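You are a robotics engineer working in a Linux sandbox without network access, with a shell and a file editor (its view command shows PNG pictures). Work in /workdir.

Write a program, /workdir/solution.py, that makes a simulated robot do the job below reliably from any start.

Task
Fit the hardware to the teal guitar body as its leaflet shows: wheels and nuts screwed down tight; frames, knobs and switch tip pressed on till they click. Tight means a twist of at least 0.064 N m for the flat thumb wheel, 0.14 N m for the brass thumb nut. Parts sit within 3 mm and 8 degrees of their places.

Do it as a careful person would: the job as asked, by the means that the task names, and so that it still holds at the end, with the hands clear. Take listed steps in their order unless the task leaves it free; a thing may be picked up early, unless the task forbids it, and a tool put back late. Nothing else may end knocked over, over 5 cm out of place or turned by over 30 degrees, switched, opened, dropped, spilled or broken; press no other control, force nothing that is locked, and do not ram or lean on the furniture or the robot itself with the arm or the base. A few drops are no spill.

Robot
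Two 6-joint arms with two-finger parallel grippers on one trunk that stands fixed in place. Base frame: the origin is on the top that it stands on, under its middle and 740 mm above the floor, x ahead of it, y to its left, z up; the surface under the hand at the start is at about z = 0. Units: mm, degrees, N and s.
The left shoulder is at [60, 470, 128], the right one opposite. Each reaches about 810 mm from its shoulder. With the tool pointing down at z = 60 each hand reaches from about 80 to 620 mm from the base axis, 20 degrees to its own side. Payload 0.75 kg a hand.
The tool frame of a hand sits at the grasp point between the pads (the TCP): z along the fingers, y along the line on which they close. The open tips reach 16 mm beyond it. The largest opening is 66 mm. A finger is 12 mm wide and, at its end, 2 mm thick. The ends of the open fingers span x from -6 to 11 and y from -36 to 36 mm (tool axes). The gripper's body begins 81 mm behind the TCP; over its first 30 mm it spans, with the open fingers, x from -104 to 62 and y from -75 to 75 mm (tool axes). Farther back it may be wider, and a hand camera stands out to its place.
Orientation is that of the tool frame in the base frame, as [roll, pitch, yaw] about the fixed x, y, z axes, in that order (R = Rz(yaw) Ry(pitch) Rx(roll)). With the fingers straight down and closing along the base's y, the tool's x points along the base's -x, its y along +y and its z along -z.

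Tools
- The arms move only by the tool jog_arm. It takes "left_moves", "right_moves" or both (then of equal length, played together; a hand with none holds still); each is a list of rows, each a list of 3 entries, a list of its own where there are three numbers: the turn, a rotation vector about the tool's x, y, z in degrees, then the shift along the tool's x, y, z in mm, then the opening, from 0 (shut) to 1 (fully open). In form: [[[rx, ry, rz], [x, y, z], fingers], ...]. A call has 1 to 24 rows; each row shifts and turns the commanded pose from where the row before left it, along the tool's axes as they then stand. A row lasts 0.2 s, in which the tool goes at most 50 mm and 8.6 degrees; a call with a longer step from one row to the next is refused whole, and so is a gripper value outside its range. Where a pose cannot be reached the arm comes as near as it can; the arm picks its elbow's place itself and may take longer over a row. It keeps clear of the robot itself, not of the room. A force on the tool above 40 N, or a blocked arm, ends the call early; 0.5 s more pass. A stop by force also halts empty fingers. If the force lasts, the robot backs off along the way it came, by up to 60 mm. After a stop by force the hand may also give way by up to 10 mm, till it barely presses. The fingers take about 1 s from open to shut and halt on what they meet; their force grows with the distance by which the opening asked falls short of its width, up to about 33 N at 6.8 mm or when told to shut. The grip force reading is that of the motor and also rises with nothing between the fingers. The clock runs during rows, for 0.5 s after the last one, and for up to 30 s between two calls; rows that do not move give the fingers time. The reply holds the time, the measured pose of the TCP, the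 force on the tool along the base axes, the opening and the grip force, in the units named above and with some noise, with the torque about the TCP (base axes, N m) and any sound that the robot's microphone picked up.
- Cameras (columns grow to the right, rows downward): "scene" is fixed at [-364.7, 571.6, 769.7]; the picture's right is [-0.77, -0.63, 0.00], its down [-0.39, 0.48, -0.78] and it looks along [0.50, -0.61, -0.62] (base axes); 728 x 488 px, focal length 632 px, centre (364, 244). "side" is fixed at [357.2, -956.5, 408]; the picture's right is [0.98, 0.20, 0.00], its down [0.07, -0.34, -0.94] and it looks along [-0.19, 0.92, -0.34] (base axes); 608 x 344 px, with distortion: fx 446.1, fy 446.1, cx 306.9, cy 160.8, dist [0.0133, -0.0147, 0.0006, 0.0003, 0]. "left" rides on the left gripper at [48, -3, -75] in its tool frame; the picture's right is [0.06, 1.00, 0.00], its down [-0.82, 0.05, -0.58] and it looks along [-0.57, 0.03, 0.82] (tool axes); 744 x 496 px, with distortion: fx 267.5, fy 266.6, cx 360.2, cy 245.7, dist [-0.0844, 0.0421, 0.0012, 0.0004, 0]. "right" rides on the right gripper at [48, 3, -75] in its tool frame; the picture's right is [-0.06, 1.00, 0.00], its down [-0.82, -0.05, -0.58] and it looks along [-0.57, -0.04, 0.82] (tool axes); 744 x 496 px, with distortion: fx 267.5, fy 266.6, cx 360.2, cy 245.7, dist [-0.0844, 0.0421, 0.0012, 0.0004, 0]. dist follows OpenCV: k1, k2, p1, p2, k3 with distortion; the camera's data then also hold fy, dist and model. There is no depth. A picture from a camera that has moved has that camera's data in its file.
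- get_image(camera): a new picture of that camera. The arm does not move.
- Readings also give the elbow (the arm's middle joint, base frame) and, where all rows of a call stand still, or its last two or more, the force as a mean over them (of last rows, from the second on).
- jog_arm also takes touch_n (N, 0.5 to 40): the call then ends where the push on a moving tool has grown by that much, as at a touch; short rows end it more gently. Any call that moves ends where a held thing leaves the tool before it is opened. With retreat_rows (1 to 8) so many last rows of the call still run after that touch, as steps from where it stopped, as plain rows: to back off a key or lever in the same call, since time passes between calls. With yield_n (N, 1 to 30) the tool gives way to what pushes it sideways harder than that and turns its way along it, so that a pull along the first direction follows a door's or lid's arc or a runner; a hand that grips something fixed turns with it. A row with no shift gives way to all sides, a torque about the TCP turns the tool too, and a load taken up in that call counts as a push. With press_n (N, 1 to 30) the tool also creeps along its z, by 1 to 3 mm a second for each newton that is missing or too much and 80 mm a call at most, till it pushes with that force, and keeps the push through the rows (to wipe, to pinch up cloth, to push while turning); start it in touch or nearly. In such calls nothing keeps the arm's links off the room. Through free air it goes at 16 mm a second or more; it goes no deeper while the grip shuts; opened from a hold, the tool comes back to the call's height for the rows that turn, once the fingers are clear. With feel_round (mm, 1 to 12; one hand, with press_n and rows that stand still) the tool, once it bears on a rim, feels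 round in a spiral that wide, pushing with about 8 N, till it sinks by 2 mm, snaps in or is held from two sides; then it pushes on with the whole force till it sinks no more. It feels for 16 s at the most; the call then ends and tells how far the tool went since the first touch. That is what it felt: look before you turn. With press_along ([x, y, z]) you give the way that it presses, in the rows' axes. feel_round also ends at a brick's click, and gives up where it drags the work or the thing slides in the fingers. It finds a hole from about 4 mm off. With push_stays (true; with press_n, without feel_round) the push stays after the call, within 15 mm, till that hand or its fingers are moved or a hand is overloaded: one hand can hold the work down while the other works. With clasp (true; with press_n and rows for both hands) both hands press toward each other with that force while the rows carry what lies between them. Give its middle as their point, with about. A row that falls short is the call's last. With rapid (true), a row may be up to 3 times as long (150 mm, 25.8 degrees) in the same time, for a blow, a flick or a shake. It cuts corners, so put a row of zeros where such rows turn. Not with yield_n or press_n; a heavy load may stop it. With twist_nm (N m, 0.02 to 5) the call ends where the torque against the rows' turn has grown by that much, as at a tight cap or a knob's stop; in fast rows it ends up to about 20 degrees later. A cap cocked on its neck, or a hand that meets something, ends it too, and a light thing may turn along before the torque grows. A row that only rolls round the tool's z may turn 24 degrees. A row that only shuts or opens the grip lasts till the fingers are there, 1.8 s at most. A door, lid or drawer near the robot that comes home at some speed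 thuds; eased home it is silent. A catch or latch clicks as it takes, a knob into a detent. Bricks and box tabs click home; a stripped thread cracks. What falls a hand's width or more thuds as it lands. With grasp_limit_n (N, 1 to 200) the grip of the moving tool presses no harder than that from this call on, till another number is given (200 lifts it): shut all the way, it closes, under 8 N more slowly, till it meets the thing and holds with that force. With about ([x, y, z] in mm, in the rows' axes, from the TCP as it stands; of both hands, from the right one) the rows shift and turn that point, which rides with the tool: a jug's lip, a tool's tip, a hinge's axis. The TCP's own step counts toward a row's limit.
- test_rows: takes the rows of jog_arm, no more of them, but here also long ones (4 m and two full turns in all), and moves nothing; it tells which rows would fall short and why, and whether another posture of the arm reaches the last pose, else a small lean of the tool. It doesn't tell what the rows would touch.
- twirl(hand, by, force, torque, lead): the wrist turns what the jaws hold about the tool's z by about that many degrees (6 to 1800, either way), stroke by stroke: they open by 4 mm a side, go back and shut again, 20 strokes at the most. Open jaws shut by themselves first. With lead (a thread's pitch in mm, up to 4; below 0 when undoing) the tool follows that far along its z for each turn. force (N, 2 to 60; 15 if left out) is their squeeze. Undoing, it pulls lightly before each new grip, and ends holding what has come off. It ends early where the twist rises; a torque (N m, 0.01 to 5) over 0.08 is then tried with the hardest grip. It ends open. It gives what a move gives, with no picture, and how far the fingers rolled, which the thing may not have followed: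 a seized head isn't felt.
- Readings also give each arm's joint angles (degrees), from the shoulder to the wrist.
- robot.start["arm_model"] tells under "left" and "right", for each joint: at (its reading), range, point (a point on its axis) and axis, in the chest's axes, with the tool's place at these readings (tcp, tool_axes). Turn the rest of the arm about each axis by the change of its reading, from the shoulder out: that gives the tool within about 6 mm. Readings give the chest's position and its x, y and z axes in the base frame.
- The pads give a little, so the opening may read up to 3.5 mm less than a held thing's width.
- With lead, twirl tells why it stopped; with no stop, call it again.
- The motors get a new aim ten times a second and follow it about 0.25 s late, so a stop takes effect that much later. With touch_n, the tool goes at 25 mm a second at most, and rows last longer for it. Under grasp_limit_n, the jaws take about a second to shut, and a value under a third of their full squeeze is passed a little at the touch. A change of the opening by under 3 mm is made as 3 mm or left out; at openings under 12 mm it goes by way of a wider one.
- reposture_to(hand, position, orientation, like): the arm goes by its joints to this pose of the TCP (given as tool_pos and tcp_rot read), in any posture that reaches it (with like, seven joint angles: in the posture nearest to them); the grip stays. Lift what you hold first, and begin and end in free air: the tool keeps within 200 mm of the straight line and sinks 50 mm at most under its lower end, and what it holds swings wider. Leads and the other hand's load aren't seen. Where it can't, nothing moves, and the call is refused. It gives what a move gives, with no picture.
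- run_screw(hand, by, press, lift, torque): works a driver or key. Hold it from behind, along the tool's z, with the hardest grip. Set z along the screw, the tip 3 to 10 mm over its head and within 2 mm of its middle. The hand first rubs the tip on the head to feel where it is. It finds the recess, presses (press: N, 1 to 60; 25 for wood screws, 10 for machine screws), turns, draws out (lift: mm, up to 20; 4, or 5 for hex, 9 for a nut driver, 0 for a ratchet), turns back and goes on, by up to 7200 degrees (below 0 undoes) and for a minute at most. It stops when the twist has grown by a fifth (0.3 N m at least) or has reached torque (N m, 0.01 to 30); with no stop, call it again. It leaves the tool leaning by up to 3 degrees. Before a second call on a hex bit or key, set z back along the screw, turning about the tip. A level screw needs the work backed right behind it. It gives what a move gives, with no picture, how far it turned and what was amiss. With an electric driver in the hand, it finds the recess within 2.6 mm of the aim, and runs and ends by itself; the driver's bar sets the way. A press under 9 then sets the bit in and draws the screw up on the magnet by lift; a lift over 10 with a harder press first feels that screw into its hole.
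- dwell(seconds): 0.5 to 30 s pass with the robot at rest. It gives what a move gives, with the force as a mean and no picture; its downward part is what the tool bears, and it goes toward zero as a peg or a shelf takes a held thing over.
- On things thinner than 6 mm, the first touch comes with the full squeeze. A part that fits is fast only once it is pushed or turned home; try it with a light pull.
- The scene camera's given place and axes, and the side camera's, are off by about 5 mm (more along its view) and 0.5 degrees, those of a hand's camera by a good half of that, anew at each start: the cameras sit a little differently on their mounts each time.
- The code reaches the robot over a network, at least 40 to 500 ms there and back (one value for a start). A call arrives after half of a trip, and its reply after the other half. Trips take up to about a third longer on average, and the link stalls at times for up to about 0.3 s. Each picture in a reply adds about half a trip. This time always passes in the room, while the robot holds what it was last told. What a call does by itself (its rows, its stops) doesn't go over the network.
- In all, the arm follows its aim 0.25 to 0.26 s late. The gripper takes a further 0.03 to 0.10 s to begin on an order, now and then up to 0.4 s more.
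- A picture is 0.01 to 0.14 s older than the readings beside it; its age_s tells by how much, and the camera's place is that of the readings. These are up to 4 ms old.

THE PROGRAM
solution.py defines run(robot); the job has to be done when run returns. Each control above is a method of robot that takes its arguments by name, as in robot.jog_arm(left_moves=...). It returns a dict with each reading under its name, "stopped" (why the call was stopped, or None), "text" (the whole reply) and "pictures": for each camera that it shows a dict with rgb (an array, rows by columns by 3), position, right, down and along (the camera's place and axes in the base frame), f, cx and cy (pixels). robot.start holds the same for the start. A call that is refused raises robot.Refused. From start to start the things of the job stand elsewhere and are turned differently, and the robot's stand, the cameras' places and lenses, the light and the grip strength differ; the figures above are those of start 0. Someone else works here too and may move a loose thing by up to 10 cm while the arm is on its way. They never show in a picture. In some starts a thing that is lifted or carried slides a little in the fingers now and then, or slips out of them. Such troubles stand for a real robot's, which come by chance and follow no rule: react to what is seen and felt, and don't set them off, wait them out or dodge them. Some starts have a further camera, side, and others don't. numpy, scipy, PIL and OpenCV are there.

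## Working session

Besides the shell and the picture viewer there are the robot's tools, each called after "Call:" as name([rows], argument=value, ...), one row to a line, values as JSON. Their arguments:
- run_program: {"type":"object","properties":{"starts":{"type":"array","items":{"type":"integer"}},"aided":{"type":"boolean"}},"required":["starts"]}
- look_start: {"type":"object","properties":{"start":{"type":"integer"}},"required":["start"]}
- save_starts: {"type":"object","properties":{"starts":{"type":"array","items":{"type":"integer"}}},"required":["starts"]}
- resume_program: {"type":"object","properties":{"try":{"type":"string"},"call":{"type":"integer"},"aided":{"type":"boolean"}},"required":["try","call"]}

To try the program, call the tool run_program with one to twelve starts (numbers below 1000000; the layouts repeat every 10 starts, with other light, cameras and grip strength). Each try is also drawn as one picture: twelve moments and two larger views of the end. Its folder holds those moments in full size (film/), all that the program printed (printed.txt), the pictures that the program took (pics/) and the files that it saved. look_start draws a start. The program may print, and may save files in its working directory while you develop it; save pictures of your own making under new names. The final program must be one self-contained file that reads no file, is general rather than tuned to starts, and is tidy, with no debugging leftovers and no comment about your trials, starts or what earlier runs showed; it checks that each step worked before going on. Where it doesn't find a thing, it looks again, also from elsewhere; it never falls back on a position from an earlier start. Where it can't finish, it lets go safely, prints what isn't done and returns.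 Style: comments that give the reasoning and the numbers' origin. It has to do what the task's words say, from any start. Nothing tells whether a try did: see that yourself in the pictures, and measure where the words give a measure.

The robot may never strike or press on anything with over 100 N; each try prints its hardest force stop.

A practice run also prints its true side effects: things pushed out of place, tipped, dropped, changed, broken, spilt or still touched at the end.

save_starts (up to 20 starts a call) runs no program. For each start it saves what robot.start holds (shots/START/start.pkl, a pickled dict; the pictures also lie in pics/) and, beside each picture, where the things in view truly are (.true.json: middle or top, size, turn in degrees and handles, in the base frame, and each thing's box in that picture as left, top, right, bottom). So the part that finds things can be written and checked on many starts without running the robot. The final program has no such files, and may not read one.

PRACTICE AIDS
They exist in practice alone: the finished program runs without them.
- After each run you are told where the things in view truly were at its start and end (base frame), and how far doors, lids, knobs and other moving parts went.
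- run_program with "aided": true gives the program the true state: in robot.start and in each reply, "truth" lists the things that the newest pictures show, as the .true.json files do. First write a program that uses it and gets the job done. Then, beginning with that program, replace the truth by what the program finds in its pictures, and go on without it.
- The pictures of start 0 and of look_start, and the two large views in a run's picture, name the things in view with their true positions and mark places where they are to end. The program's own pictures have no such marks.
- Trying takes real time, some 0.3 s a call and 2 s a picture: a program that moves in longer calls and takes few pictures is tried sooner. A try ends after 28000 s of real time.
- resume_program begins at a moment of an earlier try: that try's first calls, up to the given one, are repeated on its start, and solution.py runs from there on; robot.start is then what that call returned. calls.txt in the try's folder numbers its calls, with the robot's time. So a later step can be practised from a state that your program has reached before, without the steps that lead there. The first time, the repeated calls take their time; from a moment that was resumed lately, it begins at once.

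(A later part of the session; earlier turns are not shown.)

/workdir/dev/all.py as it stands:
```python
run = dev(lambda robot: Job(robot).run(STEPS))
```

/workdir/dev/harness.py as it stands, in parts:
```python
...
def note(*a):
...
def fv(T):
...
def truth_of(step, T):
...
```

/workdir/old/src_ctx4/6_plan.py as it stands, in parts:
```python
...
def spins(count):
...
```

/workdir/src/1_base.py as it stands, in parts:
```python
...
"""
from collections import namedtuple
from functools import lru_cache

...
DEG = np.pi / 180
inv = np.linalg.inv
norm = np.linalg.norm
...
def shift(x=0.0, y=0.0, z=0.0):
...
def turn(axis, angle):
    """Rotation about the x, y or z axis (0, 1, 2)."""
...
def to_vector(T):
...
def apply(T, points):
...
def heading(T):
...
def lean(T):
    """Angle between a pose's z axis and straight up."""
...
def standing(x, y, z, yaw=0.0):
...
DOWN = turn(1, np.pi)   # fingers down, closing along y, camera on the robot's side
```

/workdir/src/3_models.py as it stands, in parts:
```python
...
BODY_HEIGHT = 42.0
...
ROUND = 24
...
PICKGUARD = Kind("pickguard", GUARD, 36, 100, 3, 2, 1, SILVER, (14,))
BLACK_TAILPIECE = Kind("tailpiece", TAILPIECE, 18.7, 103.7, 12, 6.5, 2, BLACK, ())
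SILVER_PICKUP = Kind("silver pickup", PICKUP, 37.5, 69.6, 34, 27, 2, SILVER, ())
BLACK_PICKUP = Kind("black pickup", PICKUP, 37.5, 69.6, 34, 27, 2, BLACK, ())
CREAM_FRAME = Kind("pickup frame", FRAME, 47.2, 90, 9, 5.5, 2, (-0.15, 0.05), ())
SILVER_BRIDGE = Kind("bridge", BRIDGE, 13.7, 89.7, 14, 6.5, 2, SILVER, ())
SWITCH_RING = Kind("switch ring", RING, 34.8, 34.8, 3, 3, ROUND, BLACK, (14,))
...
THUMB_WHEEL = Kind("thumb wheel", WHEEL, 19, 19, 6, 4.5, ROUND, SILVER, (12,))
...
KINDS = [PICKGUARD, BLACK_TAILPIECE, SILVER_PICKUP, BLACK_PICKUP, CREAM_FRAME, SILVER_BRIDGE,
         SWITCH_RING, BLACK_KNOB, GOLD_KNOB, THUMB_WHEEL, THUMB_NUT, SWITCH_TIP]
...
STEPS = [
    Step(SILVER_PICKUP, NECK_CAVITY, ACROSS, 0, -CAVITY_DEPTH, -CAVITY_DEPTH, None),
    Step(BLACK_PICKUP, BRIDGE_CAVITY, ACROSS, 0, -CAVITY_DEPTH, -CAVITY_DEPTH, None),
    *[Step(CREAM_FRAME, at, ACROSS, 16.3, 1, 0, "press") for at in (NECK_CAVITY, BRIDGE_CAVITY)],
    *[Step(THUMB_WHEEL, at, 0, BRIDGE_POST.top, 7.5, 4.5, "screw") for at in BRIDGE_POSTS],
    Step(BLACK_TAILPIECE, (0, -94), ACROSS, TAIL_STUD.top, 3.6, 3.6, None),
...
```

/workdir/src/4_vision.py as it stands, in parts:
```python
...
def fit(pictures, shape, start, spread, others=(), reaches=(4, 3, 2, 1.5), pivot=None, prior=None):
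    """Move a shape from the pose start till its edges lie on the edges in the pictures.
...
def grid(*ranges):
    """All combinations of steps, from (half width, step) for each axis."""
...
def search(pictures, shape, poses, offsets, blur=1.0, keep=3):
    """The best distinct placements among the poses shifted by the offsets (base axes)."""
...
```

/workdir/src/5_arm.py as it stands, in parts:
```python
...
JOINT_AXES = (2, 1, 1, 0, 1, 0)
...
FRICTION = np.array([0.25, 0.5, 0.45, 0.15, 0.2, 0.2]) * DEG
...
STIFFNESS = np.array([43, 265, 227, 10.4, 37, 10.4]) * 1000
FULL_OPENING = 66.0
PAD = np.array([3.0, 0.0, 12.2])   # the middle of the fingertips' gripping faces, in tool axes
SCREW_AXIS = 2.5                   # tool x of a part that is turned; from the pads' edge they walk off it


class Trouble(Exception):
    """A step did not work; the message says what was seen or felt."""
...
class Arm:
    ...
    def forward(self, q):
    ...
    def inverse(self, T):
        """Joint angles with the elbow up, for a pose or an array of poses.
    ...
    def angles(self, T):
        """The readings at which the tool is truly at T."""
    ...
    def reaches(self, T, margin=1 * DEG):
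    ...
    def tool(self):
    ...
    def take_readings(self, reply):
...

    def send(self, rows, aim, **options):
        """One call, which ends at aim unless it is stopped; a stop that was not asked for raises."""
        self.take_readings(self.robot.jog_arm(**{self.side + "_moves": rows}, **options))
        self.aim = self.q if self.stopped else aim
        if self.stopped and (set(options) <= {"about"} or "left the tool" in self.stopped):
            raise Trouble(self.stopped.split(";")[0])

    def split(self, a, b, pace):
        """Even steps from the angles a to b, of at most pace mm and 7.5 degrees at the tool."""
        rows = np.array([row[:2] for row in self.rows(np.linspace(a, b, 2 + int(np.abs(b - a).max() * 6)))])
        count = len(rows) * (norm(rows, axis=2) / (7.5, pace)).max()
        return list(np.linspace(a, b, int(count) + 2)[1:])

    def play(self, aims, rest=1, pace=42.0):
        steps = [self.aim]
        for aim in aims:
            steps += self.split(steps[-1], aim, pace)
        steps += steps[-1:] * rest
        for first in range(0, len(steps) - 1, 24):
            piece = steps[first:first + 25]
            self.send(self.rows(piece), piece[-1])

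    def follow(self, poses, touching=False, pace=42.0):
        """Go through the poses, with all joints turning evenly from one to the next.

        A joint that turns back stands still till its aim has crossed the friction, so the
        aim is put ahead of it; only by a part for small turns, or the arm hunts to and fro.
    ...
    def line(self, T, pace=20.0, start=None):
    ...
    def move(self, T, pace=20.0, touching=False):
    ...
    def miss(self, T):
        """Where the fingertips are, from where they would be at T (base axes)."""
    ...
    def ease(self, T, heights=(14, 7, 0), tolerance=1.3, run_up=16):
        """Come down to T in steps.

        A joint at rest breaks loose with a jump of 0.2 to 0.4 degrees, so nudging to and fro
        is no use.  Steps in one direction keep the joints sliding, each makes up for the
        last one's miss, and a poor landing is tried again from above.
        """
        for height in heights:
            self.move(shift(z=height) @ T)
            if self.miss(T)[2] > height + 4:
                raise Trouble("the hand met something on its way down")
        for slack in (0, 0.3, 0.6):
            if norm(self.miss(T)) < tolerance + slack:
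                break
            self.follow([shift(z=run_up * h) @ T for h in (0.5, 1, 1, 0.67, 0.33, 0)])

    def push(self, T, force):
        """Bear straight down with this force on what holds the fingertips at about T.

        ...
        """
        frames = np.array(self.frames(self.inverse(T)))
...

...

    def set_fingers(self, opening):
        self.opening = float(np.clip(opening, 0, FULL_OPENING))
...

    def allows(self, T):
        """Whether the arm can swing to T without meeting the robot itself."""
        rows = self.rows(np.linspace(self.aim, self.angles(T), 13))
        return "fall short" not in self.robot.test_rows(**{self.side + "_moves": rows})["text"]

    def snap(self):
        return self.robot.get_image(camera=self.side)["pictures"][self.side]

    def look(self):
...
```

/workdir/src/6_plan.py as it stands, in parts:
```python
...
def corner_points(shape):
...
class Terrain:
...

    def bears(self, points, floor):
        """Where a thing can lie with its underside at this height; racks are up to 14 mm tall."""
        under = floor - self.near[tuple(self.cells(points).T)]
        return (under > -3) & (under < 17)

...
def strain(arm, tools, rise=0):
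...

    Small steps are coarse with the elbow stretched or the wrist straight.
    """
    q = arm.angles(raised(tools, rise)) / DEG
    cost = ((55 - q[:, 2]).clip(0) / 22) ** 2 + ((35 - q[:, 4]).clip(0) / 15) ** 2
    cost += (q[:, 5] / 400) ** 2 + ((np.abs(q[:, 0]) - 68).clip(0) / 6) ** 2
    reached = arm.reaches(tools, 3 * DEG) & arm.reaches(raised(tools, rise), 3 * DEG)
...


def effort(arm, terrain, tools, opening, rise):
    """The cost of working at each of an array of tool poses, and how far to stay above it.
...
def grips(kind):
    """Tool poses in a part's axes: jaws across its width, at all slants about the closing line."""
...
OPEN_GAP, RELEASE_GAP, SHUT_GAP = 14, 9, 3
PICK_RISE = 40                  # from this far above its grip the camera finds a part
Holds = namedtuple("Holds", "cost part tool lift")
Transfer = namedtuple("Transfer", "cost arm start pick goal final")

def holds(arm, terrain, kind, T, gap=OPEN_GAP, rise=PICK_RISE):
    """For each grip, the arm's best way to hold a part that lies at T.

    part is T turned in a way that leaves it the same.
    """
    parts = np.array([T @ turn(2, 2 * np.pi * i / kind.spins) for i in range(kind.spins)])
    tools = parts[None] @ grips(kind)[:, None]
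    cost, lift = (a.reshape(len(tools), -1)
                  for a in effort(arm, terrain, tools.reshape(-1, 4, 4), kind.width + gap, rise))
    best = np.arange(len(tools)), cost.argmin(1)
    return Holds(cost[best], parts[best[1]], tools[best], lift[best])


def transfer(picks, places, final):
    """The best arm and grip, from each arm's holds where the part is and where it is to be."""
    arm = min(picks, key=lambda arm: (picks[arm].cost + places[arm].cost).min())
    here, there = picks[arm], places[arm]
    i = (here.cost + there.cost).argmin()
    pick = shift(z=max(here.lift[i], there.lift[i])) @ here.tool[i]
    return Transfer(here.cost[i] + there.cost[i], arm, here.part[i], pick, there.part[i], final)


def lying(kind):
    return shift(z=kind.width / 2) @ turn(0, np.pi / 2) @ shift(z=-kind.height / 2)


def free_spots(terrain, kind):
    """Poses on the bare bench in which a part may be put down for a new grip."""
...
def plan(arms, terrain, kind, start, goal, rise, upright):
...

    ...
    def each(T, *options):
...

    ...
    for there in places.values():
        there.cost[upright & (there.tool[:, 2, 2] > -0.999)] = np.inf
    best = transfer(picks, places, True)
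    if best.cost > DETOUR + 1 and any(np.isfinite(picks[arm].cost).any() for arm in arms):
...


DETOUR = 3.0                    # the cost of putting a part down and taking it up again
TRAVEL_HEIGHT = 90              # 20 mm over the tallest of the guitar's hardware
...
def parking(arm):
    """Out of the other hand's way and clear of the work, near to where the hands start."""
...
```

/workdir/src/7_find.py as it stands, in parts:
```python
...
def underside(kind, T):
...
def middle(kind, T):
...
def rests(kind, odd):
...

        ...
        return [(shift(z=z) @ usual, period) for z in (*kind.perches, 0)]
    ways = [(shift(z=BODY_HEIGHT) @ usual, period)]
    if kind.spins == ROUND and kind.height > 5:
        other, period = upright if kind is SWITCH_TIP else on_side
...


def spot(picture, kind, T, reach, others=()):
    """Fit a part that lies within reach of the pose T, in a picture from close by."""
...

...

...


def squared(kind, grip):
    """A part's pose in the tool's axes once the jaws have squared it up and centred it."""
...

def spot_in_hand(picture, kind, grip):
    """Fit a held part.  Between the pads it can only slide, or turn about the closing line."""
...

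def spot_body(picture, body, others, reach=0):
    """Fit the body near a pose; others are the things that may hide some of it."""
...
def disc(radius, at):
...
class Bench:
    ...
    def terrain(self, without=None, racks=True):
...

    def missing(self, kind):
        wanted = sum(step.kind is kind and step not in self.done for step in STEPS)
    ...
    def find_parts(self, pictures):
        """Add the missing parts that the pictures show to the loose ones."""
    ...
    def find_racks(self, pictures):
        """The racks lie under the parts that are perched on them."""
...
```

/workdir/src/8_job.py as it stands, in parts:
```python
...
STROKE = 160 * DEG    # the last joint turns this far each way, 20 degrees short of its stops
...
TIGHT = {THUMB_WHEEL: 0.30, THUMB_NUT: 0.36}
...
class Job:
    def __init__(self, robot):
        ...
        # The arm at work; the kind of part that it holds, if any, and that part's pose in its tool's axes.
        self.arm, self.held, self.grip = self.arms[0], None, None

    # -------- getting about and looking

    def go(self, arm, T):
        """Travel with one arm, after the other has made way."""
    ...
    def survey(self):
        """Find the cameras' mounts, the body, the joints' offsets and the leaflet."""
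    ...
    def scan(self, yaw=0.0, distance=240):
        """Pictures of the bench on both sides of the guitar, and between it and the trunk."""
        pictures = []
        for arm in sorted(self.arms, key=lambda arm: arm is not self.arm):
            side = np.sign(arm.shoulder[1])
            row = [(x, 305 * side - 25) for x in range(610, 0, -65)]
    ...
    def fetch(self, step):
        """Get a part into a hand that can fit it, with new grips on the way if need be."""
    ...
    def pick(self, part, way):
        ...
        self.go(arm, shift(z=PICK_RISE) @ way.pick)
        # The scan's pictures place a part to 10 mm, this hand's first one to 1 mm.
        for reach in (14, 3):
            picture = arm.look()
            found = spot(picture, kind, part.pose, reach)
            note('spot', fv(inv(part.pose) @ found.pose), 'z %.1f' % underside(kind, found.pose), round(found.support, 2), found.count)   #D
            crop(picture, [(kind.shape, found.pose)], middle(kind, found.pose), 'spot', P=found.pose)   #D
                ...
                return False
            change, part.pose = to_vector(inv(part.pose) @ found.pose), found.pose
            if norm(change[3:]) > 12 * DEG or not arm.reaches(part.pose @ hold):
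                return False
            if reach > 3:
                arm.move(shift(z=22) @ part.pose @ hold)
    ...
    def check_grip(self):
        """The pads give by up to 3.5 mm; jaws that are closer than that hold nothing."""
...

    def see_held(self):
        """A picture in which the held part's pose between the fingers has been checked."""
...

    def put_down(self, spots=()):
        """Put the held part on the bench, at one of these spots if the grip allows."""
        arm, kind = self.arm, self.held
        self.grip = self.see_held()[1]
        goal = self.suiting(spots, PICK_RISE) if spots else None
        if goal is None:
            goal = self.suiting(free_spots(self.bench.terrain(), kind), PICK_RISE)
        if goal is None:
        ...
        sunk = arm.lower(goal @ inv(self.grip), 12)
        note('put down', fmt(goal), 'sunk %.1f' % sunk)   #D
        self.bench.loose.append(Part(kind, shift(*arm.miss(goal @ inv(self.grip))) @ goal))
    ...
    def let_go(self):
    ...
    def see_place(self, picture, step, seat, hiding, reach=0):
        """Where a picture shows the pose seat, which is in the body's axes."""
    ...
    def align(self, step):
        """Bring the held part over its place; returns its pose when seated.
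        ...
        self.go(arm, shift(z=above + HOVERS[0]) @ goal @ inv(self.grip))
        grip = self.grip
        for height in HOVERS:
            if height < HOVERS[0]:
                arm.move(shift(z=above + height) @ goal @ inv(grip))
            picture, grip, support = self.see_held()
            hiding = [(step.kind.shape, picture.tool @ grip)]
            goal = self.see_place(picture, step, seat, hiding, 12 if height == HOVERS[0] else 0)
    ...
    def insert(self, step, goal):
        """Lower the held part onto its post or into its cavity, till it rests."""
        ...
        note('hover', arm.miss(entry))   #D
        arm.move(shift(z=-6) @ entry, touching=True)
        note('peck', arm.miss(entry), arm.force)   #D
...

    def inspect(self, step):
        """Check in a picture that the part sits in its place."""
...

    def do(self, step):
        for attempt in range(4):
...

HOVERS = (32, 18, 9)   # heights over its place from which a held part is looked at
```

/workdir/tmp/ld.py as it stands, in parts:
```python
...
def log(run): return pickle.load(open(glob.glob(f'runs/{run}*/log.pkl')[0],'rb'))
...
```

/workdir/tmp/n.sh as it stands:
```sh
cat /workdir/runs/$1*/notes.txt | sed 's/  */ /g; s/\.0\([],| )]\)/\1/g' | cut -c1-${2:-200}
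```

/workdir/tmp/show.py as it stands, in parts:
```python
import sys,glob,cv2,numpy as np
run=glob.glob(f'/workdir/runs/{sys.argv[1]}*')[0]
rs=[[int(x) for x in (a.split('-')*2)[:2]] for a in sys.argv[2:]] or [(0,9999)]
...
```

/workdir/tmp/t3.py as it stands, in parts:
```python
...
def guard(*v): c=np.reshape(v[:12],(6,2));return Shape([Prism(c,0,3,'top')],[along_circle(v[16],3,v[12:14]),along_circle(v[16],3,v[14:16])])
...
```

```bash
cd /workdir; python3 - <<'E'
exec(open('tmp/ld.py').read())
import collections,re
for n,name,k,r in log('019_start0'):
    if n in (459,): print(r['text']); print([a for a in r if a not in ('text','truth')])
for run in ('019_start0','019_start4'):
  print([n for n,name,k,r in log(run) if name=='jog_arm' and 'short' in r['text']])
E
```

```text
clock: 765.3
left_tool_pos: [293.9, 379.4, 212.5]
left_tcp_rot: [-178.6, 1.2, 179.5]
left_force: [0.1, 0.6, -0.3]
left_moment: [-0.02, -0.01, 0.01]
left_width: 55.8
left_grasp_force: 0.0
left_joint angles: [20.4, -21.5, 0.0, 114.7, 1.0, 85.2, 19.8]
left_elbow: [9.0, 489.1, 428.9]
right_tool_pos: [75.6, -307.5, 22.8]
right_tcp_rot: [179.6, -11.3, 161.2]
right_force: [-1.4, 1.5, 3.9]
right_moment: [-0.07, -0.01, -0.05]
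right_width: 32.8
right_grasp_force: 0.2
right_joint angles: [70.7, -22.0, 0.0, 156.3, 15.7, 46.4, 78.5]
right_elbow: [41.0, -524.0, 428.9]
right hand out of reach, approached as far as the arm can: row 1 (row 1: the arm would meet the robot's body; short by 4.0 mm and 0.0 degrees)
right joints allow a turn about the tool's z of: [60.0, 0.0]
chest position: [-0.1, -0.1, 127.9]
chest axes: [[1.0, 0.0, 0.0], [0.0, 1.0, 0.0], [0.0, 0.0, 1.0]]
['stopped', 'clock', 'left_tool_pos', 'left_tcp_rot', 'left_force', 'left_moment', 'left_width', 'left_grasp_force', 'left_joint angles', 'left_elbow', 'right_tool_pos', 'right_tcp_rot', 'right_force', 'right_moment', 'right_width', 'right_grasp_force', 'right_joint angles', 'right_elbow', 'right hand out of reach, approached as far as the arm can', "right joints allow a turn about the tool's z of", 'chest position', 'chest axes']
[459, 468, 471]
[1019, 1028, 1037, 1046]
```

```bash
cd /workdir; python3 - <<'E'
def sub(p,*pairs):
    s=open(p).read()
    for a,b in zip(pairs[::2],pairs[1::2]):
        if isinstance(a,tuple):
            i=s.index(a[0]); j=s.index(a[1],i) if a[1] else len(s); s=s[:i]+b+s[j:]
        else:
            assert a in s,a; s=s.replace(a,b)
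    open(p,'w').write(s)
open('tmp/sub.py','w').write('''import os; os.chdir('/workdir')
def sub(p,*pairs):
    s=open(p).read()
    for a,b in zip(pairs[::2],pairs[1::2]):
        if isinstance(a,tuple):
            i=s.index(a[0]); j=s.index(a[1],i) if a[1] else len(s); s=s[:i]+b+s[j:]
        else:
            assert a in s,a; s=s.replace(a,b)
    open(p,'w').write(s)
''')
sub('src/5_arm.py',
"SCREW_AXIS = 2.5                   # tool x of a part that is turned; from the pads' edge they walk off it\n","SAG = 2.0                          # a hand that is shaken loose settles this far below its aim\n",
("    def send(self","    def split("),'''    def send(self, rows, aim, **options):
        """One call, which ends at aim unless it is stopped; a stop that was not asked for raises."""
        reply = self.robot.jog_arm(**{self.side + "_moves": rows}, **options)
        self.take_readings(reply)
        self.aim = self.q if self.stopped else aim
        if self.stopped and (set(options) <= {"about"} or "left the tool" in self.stopped):
            raise Trouble(self.stopped.split(";")[0])
        if "out of reach" in reply["text"]:
            self.reset()
            raise Trouble("the arm cannot get there")

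    def reset(self):
        """Command the pose that the arm has, when it is no longer known what is commanded."""
        T = self.forward(self.q)
        orientation = Rotation.from_matrix(T[:3, :3]).as_euler("xyz", degrees=True)
        before = self.tool   #D
        try:
            self.take_readings(self.robot.reposture_to(
                hand=self.side, position=list(T[:3, 3]), orientation=list(orientation),
                like=list(np.insert(self.q / DEG, 2, 0))))
        except self.robot.Refused:
            self.send(self.rows([self.aim] * 9), self.aim, yield_n=1)
        note('reset', self.miss(before), self.force)   #D
        self.aim = self.q

''',
'''            if self.miss(T)[2] > height + 4:
''','''            if self.miss(T)[2] > height + 3 and self.force[2] > 8:
''',
("    def push(self","    def set_fingers("),'''    def levers(self, T):
        """How the fingertips move for a turn of each joint (one row for each)."""
        frames = np.array(self.frames(self.inverse(T)))
        return np.cross(frames[range(6), :3, JOINT_AXES], apply(T, PAD) - frames[:6, :3, 3])

    def push(self, T, force):
        """Bear straight down with this force on what holds the fingertips at about T.

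        The joints are unequally soft, so a pose commanded straight below would also push
        sideways, hard enough to slide the guitar.  Here each joint gets just its own share.
        """
        lead = -force * self.levers(T)[:, 2] / STIFFNESS
        self.play([self.angles(shift(z=SAG) @ T) + lead + np.clip(lead, -FRICTION, FRICTION)], rest=3, pace=6)

    def relax(self):
        """Aim at where the arm is, so that it neither pushes nor springs when the fingers open."""
        self.play([self.angles(shift(z=SAG) @ self.tool)], pace=10)

    def lower(self, T, depth):
        """Sink along the vertical through T, to depth below it or till the hand bears on something.

        Returns how far below T it got.  A step is so short that it makes 9 N if it is blocked.
        """
        levers = self.levers(T)
        step = np.clip(9 / norm(inv(levers.T @ (levers / STIFFNESS[:, None]))[:, 2]), 2.5, 7)
        sunk = -self.miss(T)[2]
        while sunk < depth:
            before = sunk
            self.move(shift(z=-sunk - step) @ T, touching=True)
            if -self.miss(T)[2] < before + step / 2:
                self.push(self.tool, 7)
            sunk = -self.miss(T)[2]
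            note('    lower %.1f' % step, self.miss(T), self.force)   #D
            if sunk < before + 1.2:
                break
            if sunk > 2:
                T = shift(*self.miss(T)[:2]) @ T
        return sunk

    def feel(self):
        """Rub a held part round on the rim that it rests on, so that it finds the hole."""
        self.send(self.rows([self.aim] * 11), self.aim, press_n=5, feel_round=3,
                  press_along=list(-self.tool[2, :3]))
        if not self.stopped:    # a search that runs out leaves the command a centimetre off
            self.reset()

    def roll(self, angle, x, **options):
        """Turn about the line along the fingers that lies at this tool x; False if stopped."""
        count = int(abs(angle) / (24 * DEG)) + 1
        rows = [[[0, 0, step / DEG], [0, 0, 0], self.opening / FULL_OPENING]
                for step in [angle / count] * count + [0]]
        aim = self.inverse(self.forward(self.aim) @ shift(x) @ turn(2, angle) @ shift(-x))
        self.send(rows, aim, about=[x, 0, 0], **options)
        return not self.stopped

''',
("    def allows(self","    def snap("),'''    def allows(self, T):
        """Whether the arm can come down to T, and a little farther, without meeting the robot itself."""
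        over = shift(z=30) @ T
        way = [self.aim, *np.linspace(self.angles(shift(z=20) @ self.tool), self.angles(over), 12),
               self.angles(shift(z=-5) @ T)]
        return "robot's" not in self.robot.test_rows(**{self.side + "_moves": self.rows(way)})["text"]

''')
sub('src/6_plan.py',
'''    Small steps are coarse with the elbow stretched or the wrist straight.
''','''    Small steps are coarse with the elbow stretched or the wrist straight, and with the elbow
    folded the hand is close to the arm's own foot.
''',
'''    cost += (q[:, 5] / 400) ** 2 +''','''    cost += ((q[:, 2] - 135).clip(0) / 15) ** 2
    cost += (q[:, 5] / 400) ** 2 +''',
("def holds(","def lying("),'''def holds(arm, terrain, kind, T, gap=OPEN_GAP, rise=PICK_RISE):
    """The ways to hold a part that lies at T: a row for each grip, a column for each of its spins."""
    parts = spun(kind, T)
    tools = parts[None] @ grips(kind)[:, None]
    cost, lift = effort(arm, terrain, tools.reshape(-1, 4, 4), kind.width + gap, rise)
    return Holds(cost.reshape(len(tools), -1), parts, tools, lift.reshape(len(tools), -1))


def transfer(picks, places, final):
    """The best arm and grip, from each arm's holds where the part is and where it is to be."""
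    totals = {arm: picks[arm].cost.min(1) + places[arm].cost.min(1) for arm in picks}
    arm = min(totals, key=lambda arm: totals[arm].min())
    here, there, grip = picks[arm], places[arm], totals[arm].argmin()
    i, j = here.cost[grip].argmin(), there.cost[grip].argmin()
    pick = shift(z=max(here.lift[grip, i], there.lift[grip, j])) @ here.tool[grip, i]
    return Transfer(totals[arm][grip], arm, here.part[i], pick, there.part[j], final)


def spun(kind, T):
    """The pose T turned in every way that leaves the part the same."""
    return np.array([T @ turn(2, 2 * np.pi * i / kind.spins) for i in range(kind.spins)])


''',
("    best = transfer(picks, places, True)","DETOUR = "),'''    stages = None
    for _ in range(30):
        best = transfer(picks, places, True)
        if best.cost > DETOUR + 1 and any(np.isfinite(here.cost).any() for here in picks.values()):
            if stages is None:
                stages = [(spot, each(spot)) for spot in free_spots(terrain, kind)]
            for spot, stops in stages:
                first, second = transfer(picks, stops, False), transfer(stops, places, True)
                # A spot from which it does not go on is still better than none: the next may do.
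                total = first.cost + min(second.cost, 40 + norm(spot[:2, 3] - goal[:2, 3]) / 20) + DETOUR
                best = min(best, first._replace(cost=total), key=lambda option: option.cost)
        if not np.isfinite(best.cost) or best.arm.allows(best.pick):
            return best
        # The robot itself is in the way, so all holds within 12 degrees of this one are dropped.
        here = picks[best.arm]
        here.cost[(here.tool[..., :3, :3] * best.pick[:3, :3]).sum((2, 3)) > 1 + 2 * np.cos(12 * DEG)] = np.inf
    return best._replace(cost=np.inf)


''',
"(there.tool[:, 2, 2] > -0.999)","(there.tool[..., 2, 2] > -0.999)")
sub('src/3_models.py',"TAILPIECE, 18.7, 103.7, 12, 6.5","TAILPIECE, 18.7, 103.7, 12, 7.5","BRIDGE, 13.7, 89.7, 14, 6.5","BRIDGE, 13.7, 89.7, 14, 7.5","FRAME, 47.2, 90, 9, 5.5","FRAME, 47.2, 90, 9, 6")
sub('src/7_find.py',
("def spot(picture","def squared("),'''def spot(picture, kind, T, reach, floors):
    """Fit a part that lies within reach of the pose T, in a picture from close by.

    floors are the heights of what it may lie on; with more than one it may also be tilted.
    """
    centre, upright = shift(*middle(kind, T)), lean(T) < 8 * DEG
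    if kind.spins < ROUND:
        yaws = np.arange(-0.6 * reach, 0.6 * reach + 1, 2)
    else:
        yaws = [0] if upright or reach < 5 else np.arange(0, 360, 15)
    lifts = np.subtract(floors, underside(kind, T)) if reach > 5 else [0]
    poses = [shift(z=z) @ centre @ turn(2, yaw * DEG) @ inv(centre) @ T for yaw in yaws for z in lifts]
    spin = 1e-4 if kind.spins == ROUND and upright else 0.1

    def refit(start, tilt):
        return fit([picture], kind.shape, start, (4, 4, 1.2, tilt, tilt, spin), pivot=shift(*middle(kind, start)))

    starts = search([picture], kind.shape, poses, grid((reach, 0.8), (reach, 0.8), (0, 1)), keep=5)
    best = max((refit(start, 0.01) for start in starts), key=lambda f: f.support)
    if len(floors) > 1 and best.support < 0.75:
        tilted = max((refit(refit(start, 0.2).pose, 0.2) for start in starts), key=lambda f: f.support)
        return tilted if tilted.support > best.support + 0.15 else best
    return best


''',
("def spot_in_hand(","def spot_body("),'''def spot_in_hand(pictures, kind, grip):
    """Fit a held part, in the tool's axes.  It can only slide down, or turn about the closing line."""
    down = -pictures[-1].tool[2, :3]
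    pads = shift(*PAD) @ turn(1, np.arctan2(down[0], down[2]))
    pictures = [copy(picture) for picture in pictures]
    for picture in pictures:
        picture.camera = picture.arm.mount
    spread = np.array([0.7, 0.3, 1.6, 0.015, 0.03, 0.1 if kind is PICKGUARD else 0.015])
    near = fit(pictures, kind.shape, grip, spread, pivot=pads)
    if near.support < 0.9:
        poses = [pads @ turn(1, a * DEG) @ inv(pads) @ grip for a in range(-24, 25, 4)]
        far = max((fit(pictures, kind.shape, T, spread * (2, 1, 1, 1, 3, 1), pivot=pads)
                   for T in search(pictures, kind.shape, poses, grid((9, 0.7), (0, 1), (9, 0.7)))),
                  key=lambda f: f.support)
        if far.support > near.support + 0.15:
            return far
    return near


''',
"    ways = [(shift(z=BODY_HEIGHT) @ usual, period)]\n","    ways = [(shift(z=z) @ usual, period) for z in (6, BODY_HEIGHT) if z not in kind.perches]\n",
"    def missing(self, kind):",'''    def floors(self, part):
        """The heights at which a part may lie, going by what is within 12 mm of it."""
        kind, floor = part.kind, underside(part.kind, part.pose)
        if floor > 9:
            return [floor]
        around = apply(part.pose, corner_points(kind.shape))[:, None, :2] + disc(12, (0, 0))
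        heights = self.terrain(without=part).height(around)
        return [z for z in (0, 6) if np.any(np.abs(heights - z) < 2)] or [floor]

    def missing(self, kind):''')
sub('src/6_plan.py',"    def bears(self, points, floor):",'''    def height(self, points):
        cells = self.cells(points)
        return self.near[cells[..., 0], cells[..., 1]]

    def bears(self, points, floor):''',"under = floor - self.near[tuple(self.cells(points).T)]","under = floor - self.height(points)")
sub('src/1_base.py',"from functools","from copy import copy\nfrom functools")
sub('src/8_job.py',
"        self.arm, self.held, self.grip = self.arms[0], None, None\n",'''        self.arm, self.held, self.grip = self.arms[0], None, None
        self.body = None      # the body's pose in that hand's last picture
        self.thread = None    # the angle that a part which has caught its thread has yet to turn
        self.last_seen = {}
''',
"            found = spot(picture, kind, part.pose, reach)\n","            found = spot(picture, kind, part.pose, reach, floors)\n",
"        # The scan's pictures place","        floors = self.bench.floors(part)\n        # The scan's pictures place",
("            change, part.pose =","            if reach > 3"),'''            turned, part.pose = norm(to_vector(inv(part.pose) @ found.pose)[3:]), found.pose
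            if turned > 12 * DEG or not arm.reaches(part.pose @ hold):
                return False
''',
("    def see_held(","    def put_down("),'''    def see_held(self, pictures):
        """Add a picture to those of the held part, and fit its pose between the fingers in all."""
        self.check_grip()
        pictures.append(self.arm.look())
        found = spot_in_hand(pictures, self.held, self.grip)
        note('in hand', fv(shift(*-PAD) @ found.pose @ inv(self.grip) @ shift(*PAD)), round(found.support, 2), found.count, 'w', self.arm.width)   #D
        return found

    def suiting(self, goals, rise):
        """Of these poses for the held part and all their spins, the one that suits its grip best."""
        goals = np.concatenate([spun(self.held, goal) for goal in goals])
        cost, _ = effort(self.arm, self.bench.terrain(), goals @ inv(self.grip), self.held.width + SHUT_GAP, rise)
        return goals[cost.argmin()] if np.isfinite(cost.min()) else None

''',
'''        self.grip = self.see_held()[1]
        goal =''','''        pictures = []
        self.grip = self.see_held(pictures).pose
        goal =''',
'''        self.grip = self.see_held()[1]
        for height in (18, 11):
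            arm.move(shift(z=height) @ goal @ inv(self.grip))
''','''        self.grip = self.see_held([]).pose
        for height in (20, 13, 6):
            arm.move(shift(z=height) @ goal @ inv(self.grip))
''',"        pictures = []\n        self.grip = self.see_held(pictures).pose\n","        self.grip = self.see_held([]).pose\n",
"        grip = self.grip\n        for height in HOVERS","        grip, pictures = self.grip, []\n        for height in HOVERS",
"            picture, grip, support = self.see_held()\n","            grip, support, *_ = self.see_held(pictures)\n            picture = pictures[-1]\n",
("        arm.move(shift(z=-6) @ entry","    def inspect("),'''        sunk = arm.lower(entry, depth + 3)
        if sunk < 1.5:
            arm.feel()
            note('felt', arm.miss(entry), arm.force)   #D
            sunk = arm.lower(shift(*arm.miss(entry)[:2]) @ entry, depth + 3)
        note('lowered', arm.miss(entry), 'of %.1f' % depth, truth_of(step, goal))   #D
        # The part's height between the fingers is known to 3 mm; a click or a thread will tell more.
        if sunk < (1.5 if step.finish else depth - 3.5):
            raise Trouble("it did not go onto its place")

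    def clicked(self):
        """A catch snaps as it takes and pops as it lets go."""
        sounds = re.findall("snap|click|pop", " ".join(self.arm.sounds))
        return bool(sounds) and sounds[-1] != "pop"

    def press(self):
        """Push harder and harder till the part clicks; it slides in the fingers from about 28 N."""
        arm, start = self.arm, self.arm.tool
        for force in range(12, 33, 4):
            arm.push(shift(z=arm.miss(start)[2]) @ start, force)
            note('push', force, arm.miss(start), arm.force, arm.width, arm.sounds)   #D
            if self.clicked():
                return
        raise Trouble("it did not click")

    def regrip(self, step):
        """Take a part on its thread anew, with the hand turned back for a full stroke."""
        arm, kind = self.arm, step.kind
        seat = standing(*step.at, step.seat + max(self.thread, 0) / (2 * np.pi))
        hold = shift(z=kind.grip) @ DOWN @ shift(*-PAD)
        # Any wider, the fingers would sweep the frame beside a wheel.
        opening = kind.width + (8 if kind is THUMB_WHEEL else 13)
        if self.held:
            arm.relax()
            arm.set_fingers(opening)
            self.held = None
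            arm.roll(-STROKE - arm.q[5], self.grip[0, 3])
        else:
            arm.opening, self.body = opening, self.bench.body
            options = spun(kind, self.body @ seat) @ hold
            self.go(arm, shift(z=25) @ options[np.abs(arm.angles(options)[:, 5] + STROKE).argmin()])
        place = self.see_place(arm.look(), step, seat, [(kind.shape, self.body @ seat)], 6)
        place = place @ turn(2, heading(inv(place) @ arm.tool @ DOWN))
        # From the pads' edge, 3 mm off their middle, the fingers walk off the part under load.
        off = apply(inv(place @ hold) @ arm.tool, PAD) - PAD
        note('regrip', off, truth_of(step, place))   #D
        if np.any(np.abs(off) > (2, 2.5, 2)):
            arm.follow([shift(z=z) @ place @ hold for z in (12, 24, 24, 20)])
            arm.ease(place @ hold)
            note('  again', apply(inv(place @ hold) @ arm.tool, PAD) - PAD)   #D
        arm.set_fingers(0)
        self.held, self.grip = kind, squared(kind, inv(arm.tool) @ place)
        if not -4 < arm.width - kind.width < 1.5:
            raise Trouble("the fingers do not find it on its post")

    def stroke(self, step, angle, **options):
        """Turn the part by up to this angle, with a new grip if need be; False if the twist stops it."""
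        arm = self.arm
        if not self.held or STROKE - arm.q[5] < min(angle, 70 * DEG):
            self.regrip(step)
        before = arm.q[5]
        free = arm.roll(min(angle, STROKE - before), self.grip[0, 3], **options)
        self.thread -= arm.q[5] - before
        return free

    def catch_thread(self, step):
        """Give the part its first turn before letting go of it, and try it with a light pull."""
        arm, before = self.arm, self.arm.q[5]
        arm.roll(STROKE - before, self.grip[0, 3], twist_nm=0.1)
        start = arm.tool
        arm.move(shift(z=5) @ start, touching=True)
        note('pull', arm.miss(start), arm.force)   #D
        if arm.miss(start)[2] > 1.5:
            raise Trouble("it has not caught its thread")
        arm.relax()
        self.thread = (step.rest - step.seat) * 2 * np.pi - (arm.q[5] - before)

    def screw(self, step):
        """Turn a part down its thread, which has a pitch of 1 mm, and tighten it."""
        arm = self.arm
        # Fast strokes overshoot, so they end 30 degrees before the seat; the twist stop is a guard.
        for _ in range(12):
            if self.thread < 35 * DEG:
                break
            free = self.stroke(step, self.thread - 30 * DEG, twist_nm=0.1)
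            note('stroke left %.0f tw %.2f w %.1f' % (self.thread / DEG, arm.twist, arm.width), arm.force, truth_of(step, arm.tool))   #D
            if not free and self.thread < np.pi:
                break
        twists = []   #D
        for _ in range(150):
            self.stroke(step, 3 * DEG)
            twists.append(round(float(arm.twist), 2))   #D
            if arm.twist > TIGHT[step.kind]:
                note('tight %.0f' % (self.thread / DEG), twists[-12:], arm.width, 'x %.1f' % self.grip[0, 3], truth_of(step, arm.tool))   #D
                return
        note('not tight', twists)   #D
        raise Trouble("it does not get tight")

''',
("    def do(self, step):","HOVERS = "),'''    def back_off(self):
        """After trouble, get the hand clear: with its part if it still has one that is loose."""
        arm = self.arm
        if self.held and (self.thread is not None or arm.width < self.held.width - 5):
            self.last_seen[self.held] = apply(arm.tool, PAD)
            self.let_go()
        else:
            arm.relax()
            arm.move(shift(z=30) @ arm.tool, 8)

    def do(self, step):
        self.thread = None
        for attempt in range(5):
            note('=====', STEPS.index(step), step.kind.name, attempt)   #D
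            try:
                if self.thread is None:
                    if not self.held:
                        self.fetch(step)
                    goal = self.align(step)
                    self.arm.sounds.clear()
                    self.insert(step, goal)
                    if step.finish == "press":
                        self.press()
                    if step.finish == "screw":
                        self.catch_thread(step)
                if step.finish == "screw":
                    self.screw(step)
                self.let_go()
                self.inspect(step)
                self.bench.done.append(step)
                return
            except Trouble as trouble:
                note('TROUBLE', trouble)   #D
                self.back_off()
        if self.held:
            self.put_down()

    def run(self, steps):
        self.survey()
        pictures = self.scan()
        self.bench.find_parts(pictures)
        self.bench.find_racks(pictures)
        note('missing', [kind.name for kind in KINDS if self.bench.missing(kind)])   #D
        for step in steps:
            self.do(step)
        self.go(self.arm, parking(self.arm))


''')
sub('src/1_base.py',"from collections","import re\nfrom collections")
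E
./mk.sh dev/all.py; cat > tmp/s.sh <<'E'
#!/bin/bash
# compact per-step summary: s.sh RUN
python3 - "$@" <<'P'
import sys,re,glob
for d in sorted(glob.glob(f'/workdir/runs/{sys.argv[1]}*')):
    out=[]; L=open(d+'/notes.txt').read().split('\n')
    for l in L:
        m=re.match(r'\[(\d+)\] +(.*)',l)
        if not m:
            if 'Error' in l or 'Trouble:' in l: out.append(' !!'+l[:150])
            continue
        n,t=m.groups(); w=t.split()
        if w[0]=='=====': out.append(f' |{w[1]}' if w[-1]=='0' else '')
        elif w[0]=='TROUBLE': out.append(f' @{n}!{re.sub(r"stopped in row .*?: ","",t[8:])[:28]}!')
        elif w[0] in('felt','reset','seek','again','drag'): out.append(w[0][0])
        elif t.startswith('put down'): out.append('P')
        elif w[0]=='missing' and w[1]!='[]': out.append(' '+t)
        elif w[0]=='real': out.append(' '+t)
        elif w[0]=='REFUSED': out.append(' REFUSED')
    print(d.split('/')[-1]+':'+''.join(out))
P
E
chmod +x tmp/s.sh
```

```text
1968 solution.py
```

Call:
run_program(starts=[0,4,2], aided=true)

```text
start 0: the program ran to its end; ended at 406 s after 306 calls; force stops 1, the hardest at 43 N; side effects: kit frame0 is still touched; picture: runs/020_start0/film.png
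truly, at the start (base frame, mm): silver pickup middle [85.0, 195.0, 17.0], turned 68.0 degrees; black pickup middle [299.0, 231.0, 17.0], turned -29.0 degrees; silver bridge middle [535.0, -346.0, 7.0], turned 93.0 degrees; black tailpiece middle [77.0, -309.0, 6.0], turned -106.0 degrees; black switch ring middle [432.0, 236.0, 16.0], turned -91.0 degrees; white pickguard middle [432.0, 341.0, 16.0], turned -91.0 degrees; cream pickup frame middle [195.0, 278.0, 5.0], turned -61.0 degrees; cream pickup frame middle [315.0, 328.0, 5.0], turned -68.0 degrees; flat thumb wheel middle [363.0, -298.0, 15.0], turned -94.0 degrees; brass thumb nut middle [266.0, -422.0, 6.0], turned -98.0 degrees; flat thumb wheel middle [418.0, -302.0, 15.0], turned -94.0 degrees; brass thumb nut middle [332.0, -426.0, 12.0], turned 137.0 degrees; gold guitar knob middle [191.0, -454.0, 8.0], turned -104.0 degrees; gold guitar knob middle [245.0, -258.0, 8.0], turned -179.0 degrees; black guitar knob middle [138.0, -103.0, 8.0], turned 57.0 degrees; black guitar knob middle [520.0, -270.0, 8.0], turned 73.0 degrees
truly, at the end (base frame, mm): silver pickup middle [340.0, 28.0, 41.0], turned -89.0 degrees; black pickup middle [339.0, -57.0, 41.0], turned 90.0 degrees; silver bridge middle [535.0, -346.0, 7.0], turned 93.0 degrees; black tailpiece middle [77.0, -309.0, 6.0], turned -106.0 degrees; black switch ring middle [432.0, 236.0, 16.0], turned -91.0 degrees; white pickguard middle [432.0, 341.0, 16.0], turned -91.0 degrees; cream pickup frame middle [328.0, -31.0, 121.0], turned 92.0 degrees; cream pickup frame middle [340.0, 28.0, 47.0], turned -89.0 degrees; flat thumb wheel middle [363.0, -298.0, 15.0], turned -94.0 degrees; brass thumb nut middle [266.0, -422.0, 6.0], turned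 -98.0 degrees; flat thumb wheel middle [418.0, -302.0, 15.0], turned -94.0 degrees; brass thumb nut middle [332.0, -426.0, 12.0], turned 137.0 degrees; gold guitar knob middle [191.0, -454.0, 8.0], turned -104.0 degrees; gold guitar knob middle [245.0, -258.0, 8.0], turned -179.0 degrees; black guitar knob middle [138.0, -103.0, 8.0], turned 57.0 degrees; black guitar knob middle [520.0, -270.0, 8.0], turned 73.0 degrees
Traceback (most recent call last):
  File "solution.py", line 1948, in run
    try: main(SPY)
         ~~~~^^^^^
  File "solution.py", line 1968, in <lambda>
    run = dev(lambda robot: Job(robot).run(STEPS))
                            ~~~~~~~~~~~~~~^^^^^^^
  File "solution.py", line 1888, in run
    self.do(step)
    ~~~~~~~^^^^^^
  File "solution.py", line 1879, in do
    self.put_down()
    ~~~~~~~~~~~~~^^
  File "solution.py", line 1669, in put_down
    raise Trouble("there is no place to put it down")
<run_path>.Trouble: there is no place to put it down

start 4: the program ran to its end; ended at 1214 s after 940 calls; force stops 0; side effects: none; picture: runs/020_start4/film.png
truly, at the start (base frame, mm): silver pickup middle [112.0, 203.0, 17.0], turned 78.0 degrees; black pickup middle [263.0, 373.0, 17.0], turned -59.0 degrees; silver bridge middle [294.0, -290.0, 7.0], turned -63.0 degrees; black tailpiece middle [552.0, -360.0, 6.0], turned 5.0 degrees; black switch ring middle [479.0, 267.0, 16.0], turned -116.0 degrees; white pickguard middle [524.0, 362.0, 16.0], turned -116.0 degrees; cream pickup frame middle [354.0, 309.0, 5.0], turned 6.0 degrees; cream pickup frame middle [218.0, 280.0, 5.0], turned 65.0 degrees; flat thumb wheel middle [381.0, -333.0, 15.0], turned -91.0 degrees; brass thumb nut middle [206.0,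 -387.0, 6.0], turned 111.0 degrees; flat thumb wheel middle [436.0, -333.0, 15.0], turned -91.0 degrees; brass thumb nut middle [437.0, -433.0, 12.0], turned 139.0 degrees; gold guitar knob middle [118.0, -204.0, 8.0], turned 89.0 degrees; gold guitar knob middle [45.0, -307.0, 8.0], turned 28.0 degrees; black guitar knob middle [312.0, -416.0, 8.0], turned 13.0 degrees; black guitar knob middle [152.0, -317.0, 8.0], turned 23.0 degrees
truly, at the end (base frame, mm): silver pickup middle [339.0, 28.0, 41.0], turned -90.0 degrees; black pickup middle [339.0, -58.0, 41.0], turned 90.0 degrees; silver bridge middle [339.0, -105.0, 59.0], turned -90.0 degrees; black tailpiece middle [339.0, -153.0, 51.0], turned 90.0 degrees; black switch ring middle [430.0, 97.0, 44.0], turned -85.0 degrees; white pickguard middle [264.0, 42.0, 51.0], turned -91.0 degrees; cream pickup frame middle [326.0, 301.0, 5.0], turned 61.0 degrees; cream pickup frame middle [340.0, 27.0, 47.0], turned 90.0 degrees; flat thumb wheel middle [376.0, -105.0, 49.0], turned -67.0 degrees; brass thumb nut middle [298.0, -153.0, 63.0], turned 105.0 degrees; flat thumb wheel middle [302.0, -105.0, 49.0], turned -52.0 degrees; brass thumb nut middle [435.0, -434.0, 12.0], turned 127.0 degrees; gold guitar knob middle [249.0, -48.0, 52.0], turned 164.0 degrees; gold guitar knob middle [229.0, -94.0, 52.0], turned -56.0 degrees; black guitar knob middle [232.0, -143.0, 52.0], turned 71.0 degrees; black guitar knob middle [256.0, -188.0, 52.0], turned 38.0 degrees

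start 2: the program ran to its end; ended at 1594 s after 908 calls; force stops 0; side effects: none; picture: runs/020_start2/film.png
truly, at the start (base frame, mm): silver pickup middle [120.0, 267.0, 17.0], turned -97.0 degrees; black pickup middle [390.0, 264.0, 17.0], turned 2.0 degrees; silver bridge middle [71.0, -316.0, 7.0], turned -71.0 degrees; black tailpiece middle [250.0, -329.0, 6.0], turned -86.0 degrees; black switch ring middle [496.0, 251.0, 16.0], turned -88.0 degrees; white pickguard middle [490.0, 356.0, 16.0], turned -88.0 degrees; cream pickup frame middle [109.0, -3.0, 5.0], turned -113.0 degrees; cream pickup frame middle [276.0, 237.0, 5.0], turned -67.0 degrees; flat thumb wheel middle [365.0, -305.0, 15.0], turned -90.0 degrees; brass thumb nut middle [328.0, -373.0, 6.0], turned 16.0 degrees; flat thumb wheel middle [420.0, -305.0, 15.0], turned -90.0 degrees; brass thumb nut middle [180.0, -263.0, 6.0], turned -74.0 degrees; gold guitar knob middle [520.0, -454.0, 8.0], turned 127.0 degrees; gold guitar knob middle [136.0, -186.0, 8.0], turned -154.0 degrees; black guitar knob middle [545.0, -349.0, 8.0], turned 35.0 degrees; black guitar knob middle [183.0, -383.0, 8.0], turned 148.0 degrees
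truly, at the end (base frame, mm): silver pickup middle [340.0, 27.0, 41.0], turned -90.0 degrees; black pickup middle [338.0, -60.0, 41.0], turned -92.0 degrees; silver bridge middle [338.0, -106.0, 59.0], turned -90.0 degrees; black tailpiece middle [338.0, -154.0, 51.0], turned -91.0 degrees; black switch ring middle [429.0, 96.0, 44.0], turned -66.0 degrees; white pickguard middle [264.0, 41.0, 51.0], turned -91.0 degrees; cream pickup frame middle [339.0, -60.0, 47.0], turned 87.0 degrees; cream pickup frame middle [339.0, 26.0, 47.0], turned -90.0 degrees; flat thumb wheel middle [301.0, -105.0, 49.0], turned -54.0 degrees; brass thumb nut middle [379.0, -154.0, 63.0], turned 50.0 degrees; flat thumb wheel middle [375.0, -106.0, 49.0], turned -66.0 degrees; brass thumb nut middle [297.0, -153.0, 63.0], turned -92.0 degrees; gold guitar knob middle [249.0, -49.0, 52.0], turned -159.0 degrees; gold guitar knob middle [228.0, -95.0, 52.0], turned -65.0 degrees; black guitar knob middle [231.0, -144.0, 52.0], turned -174.0 degrees; black guitar knob middle [255.0, -189.0, 52.0], turned 167.0 degrees
```

```bash
cd /workdir; tmp/s.sh 020
```

```text
020_start0: |0 |1 |2 |3 @255!the force on the tool passed! @279!it did not click!r @297!the arm cannot get there! @300!there is no place to put it ! @303!there is no place to put it ! !!<run_path>.Trouble: there is no place to put it down real 225 cpu 23
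020_start2: |0 |1 |2 |3 |4aa |5aaa |6 |7 |8aaa |9aaaaaa |10 |11 |12P |13 |14 |15 |16 real 905 cpu 42
020_start4: |0 |1 |2 |3 @255!it did not click! @274!it did not click!r @290!the arm cannot get there!P @305!the grip does not suit the p! @339!it did not click!P |4aaa |5aaa |6 |7 |8 @583!the held thing left the tool!aaa |9s @714!the hand met something on it!s @738!it lies where no hand can ta! @740!it lies where no hand can ta! @742!it lies where no hand can ta! @744!it lies where no hand can ta! |10f |11 |12 @807!it lies where no hand can ta! @809!it lies where no hand can ta! @811!it lies where no hand can ta! @813!it lies where no hand can ta! @815!it lies where no hand can ta! |13 |14 |15 |16 real 699 cpu 42
```

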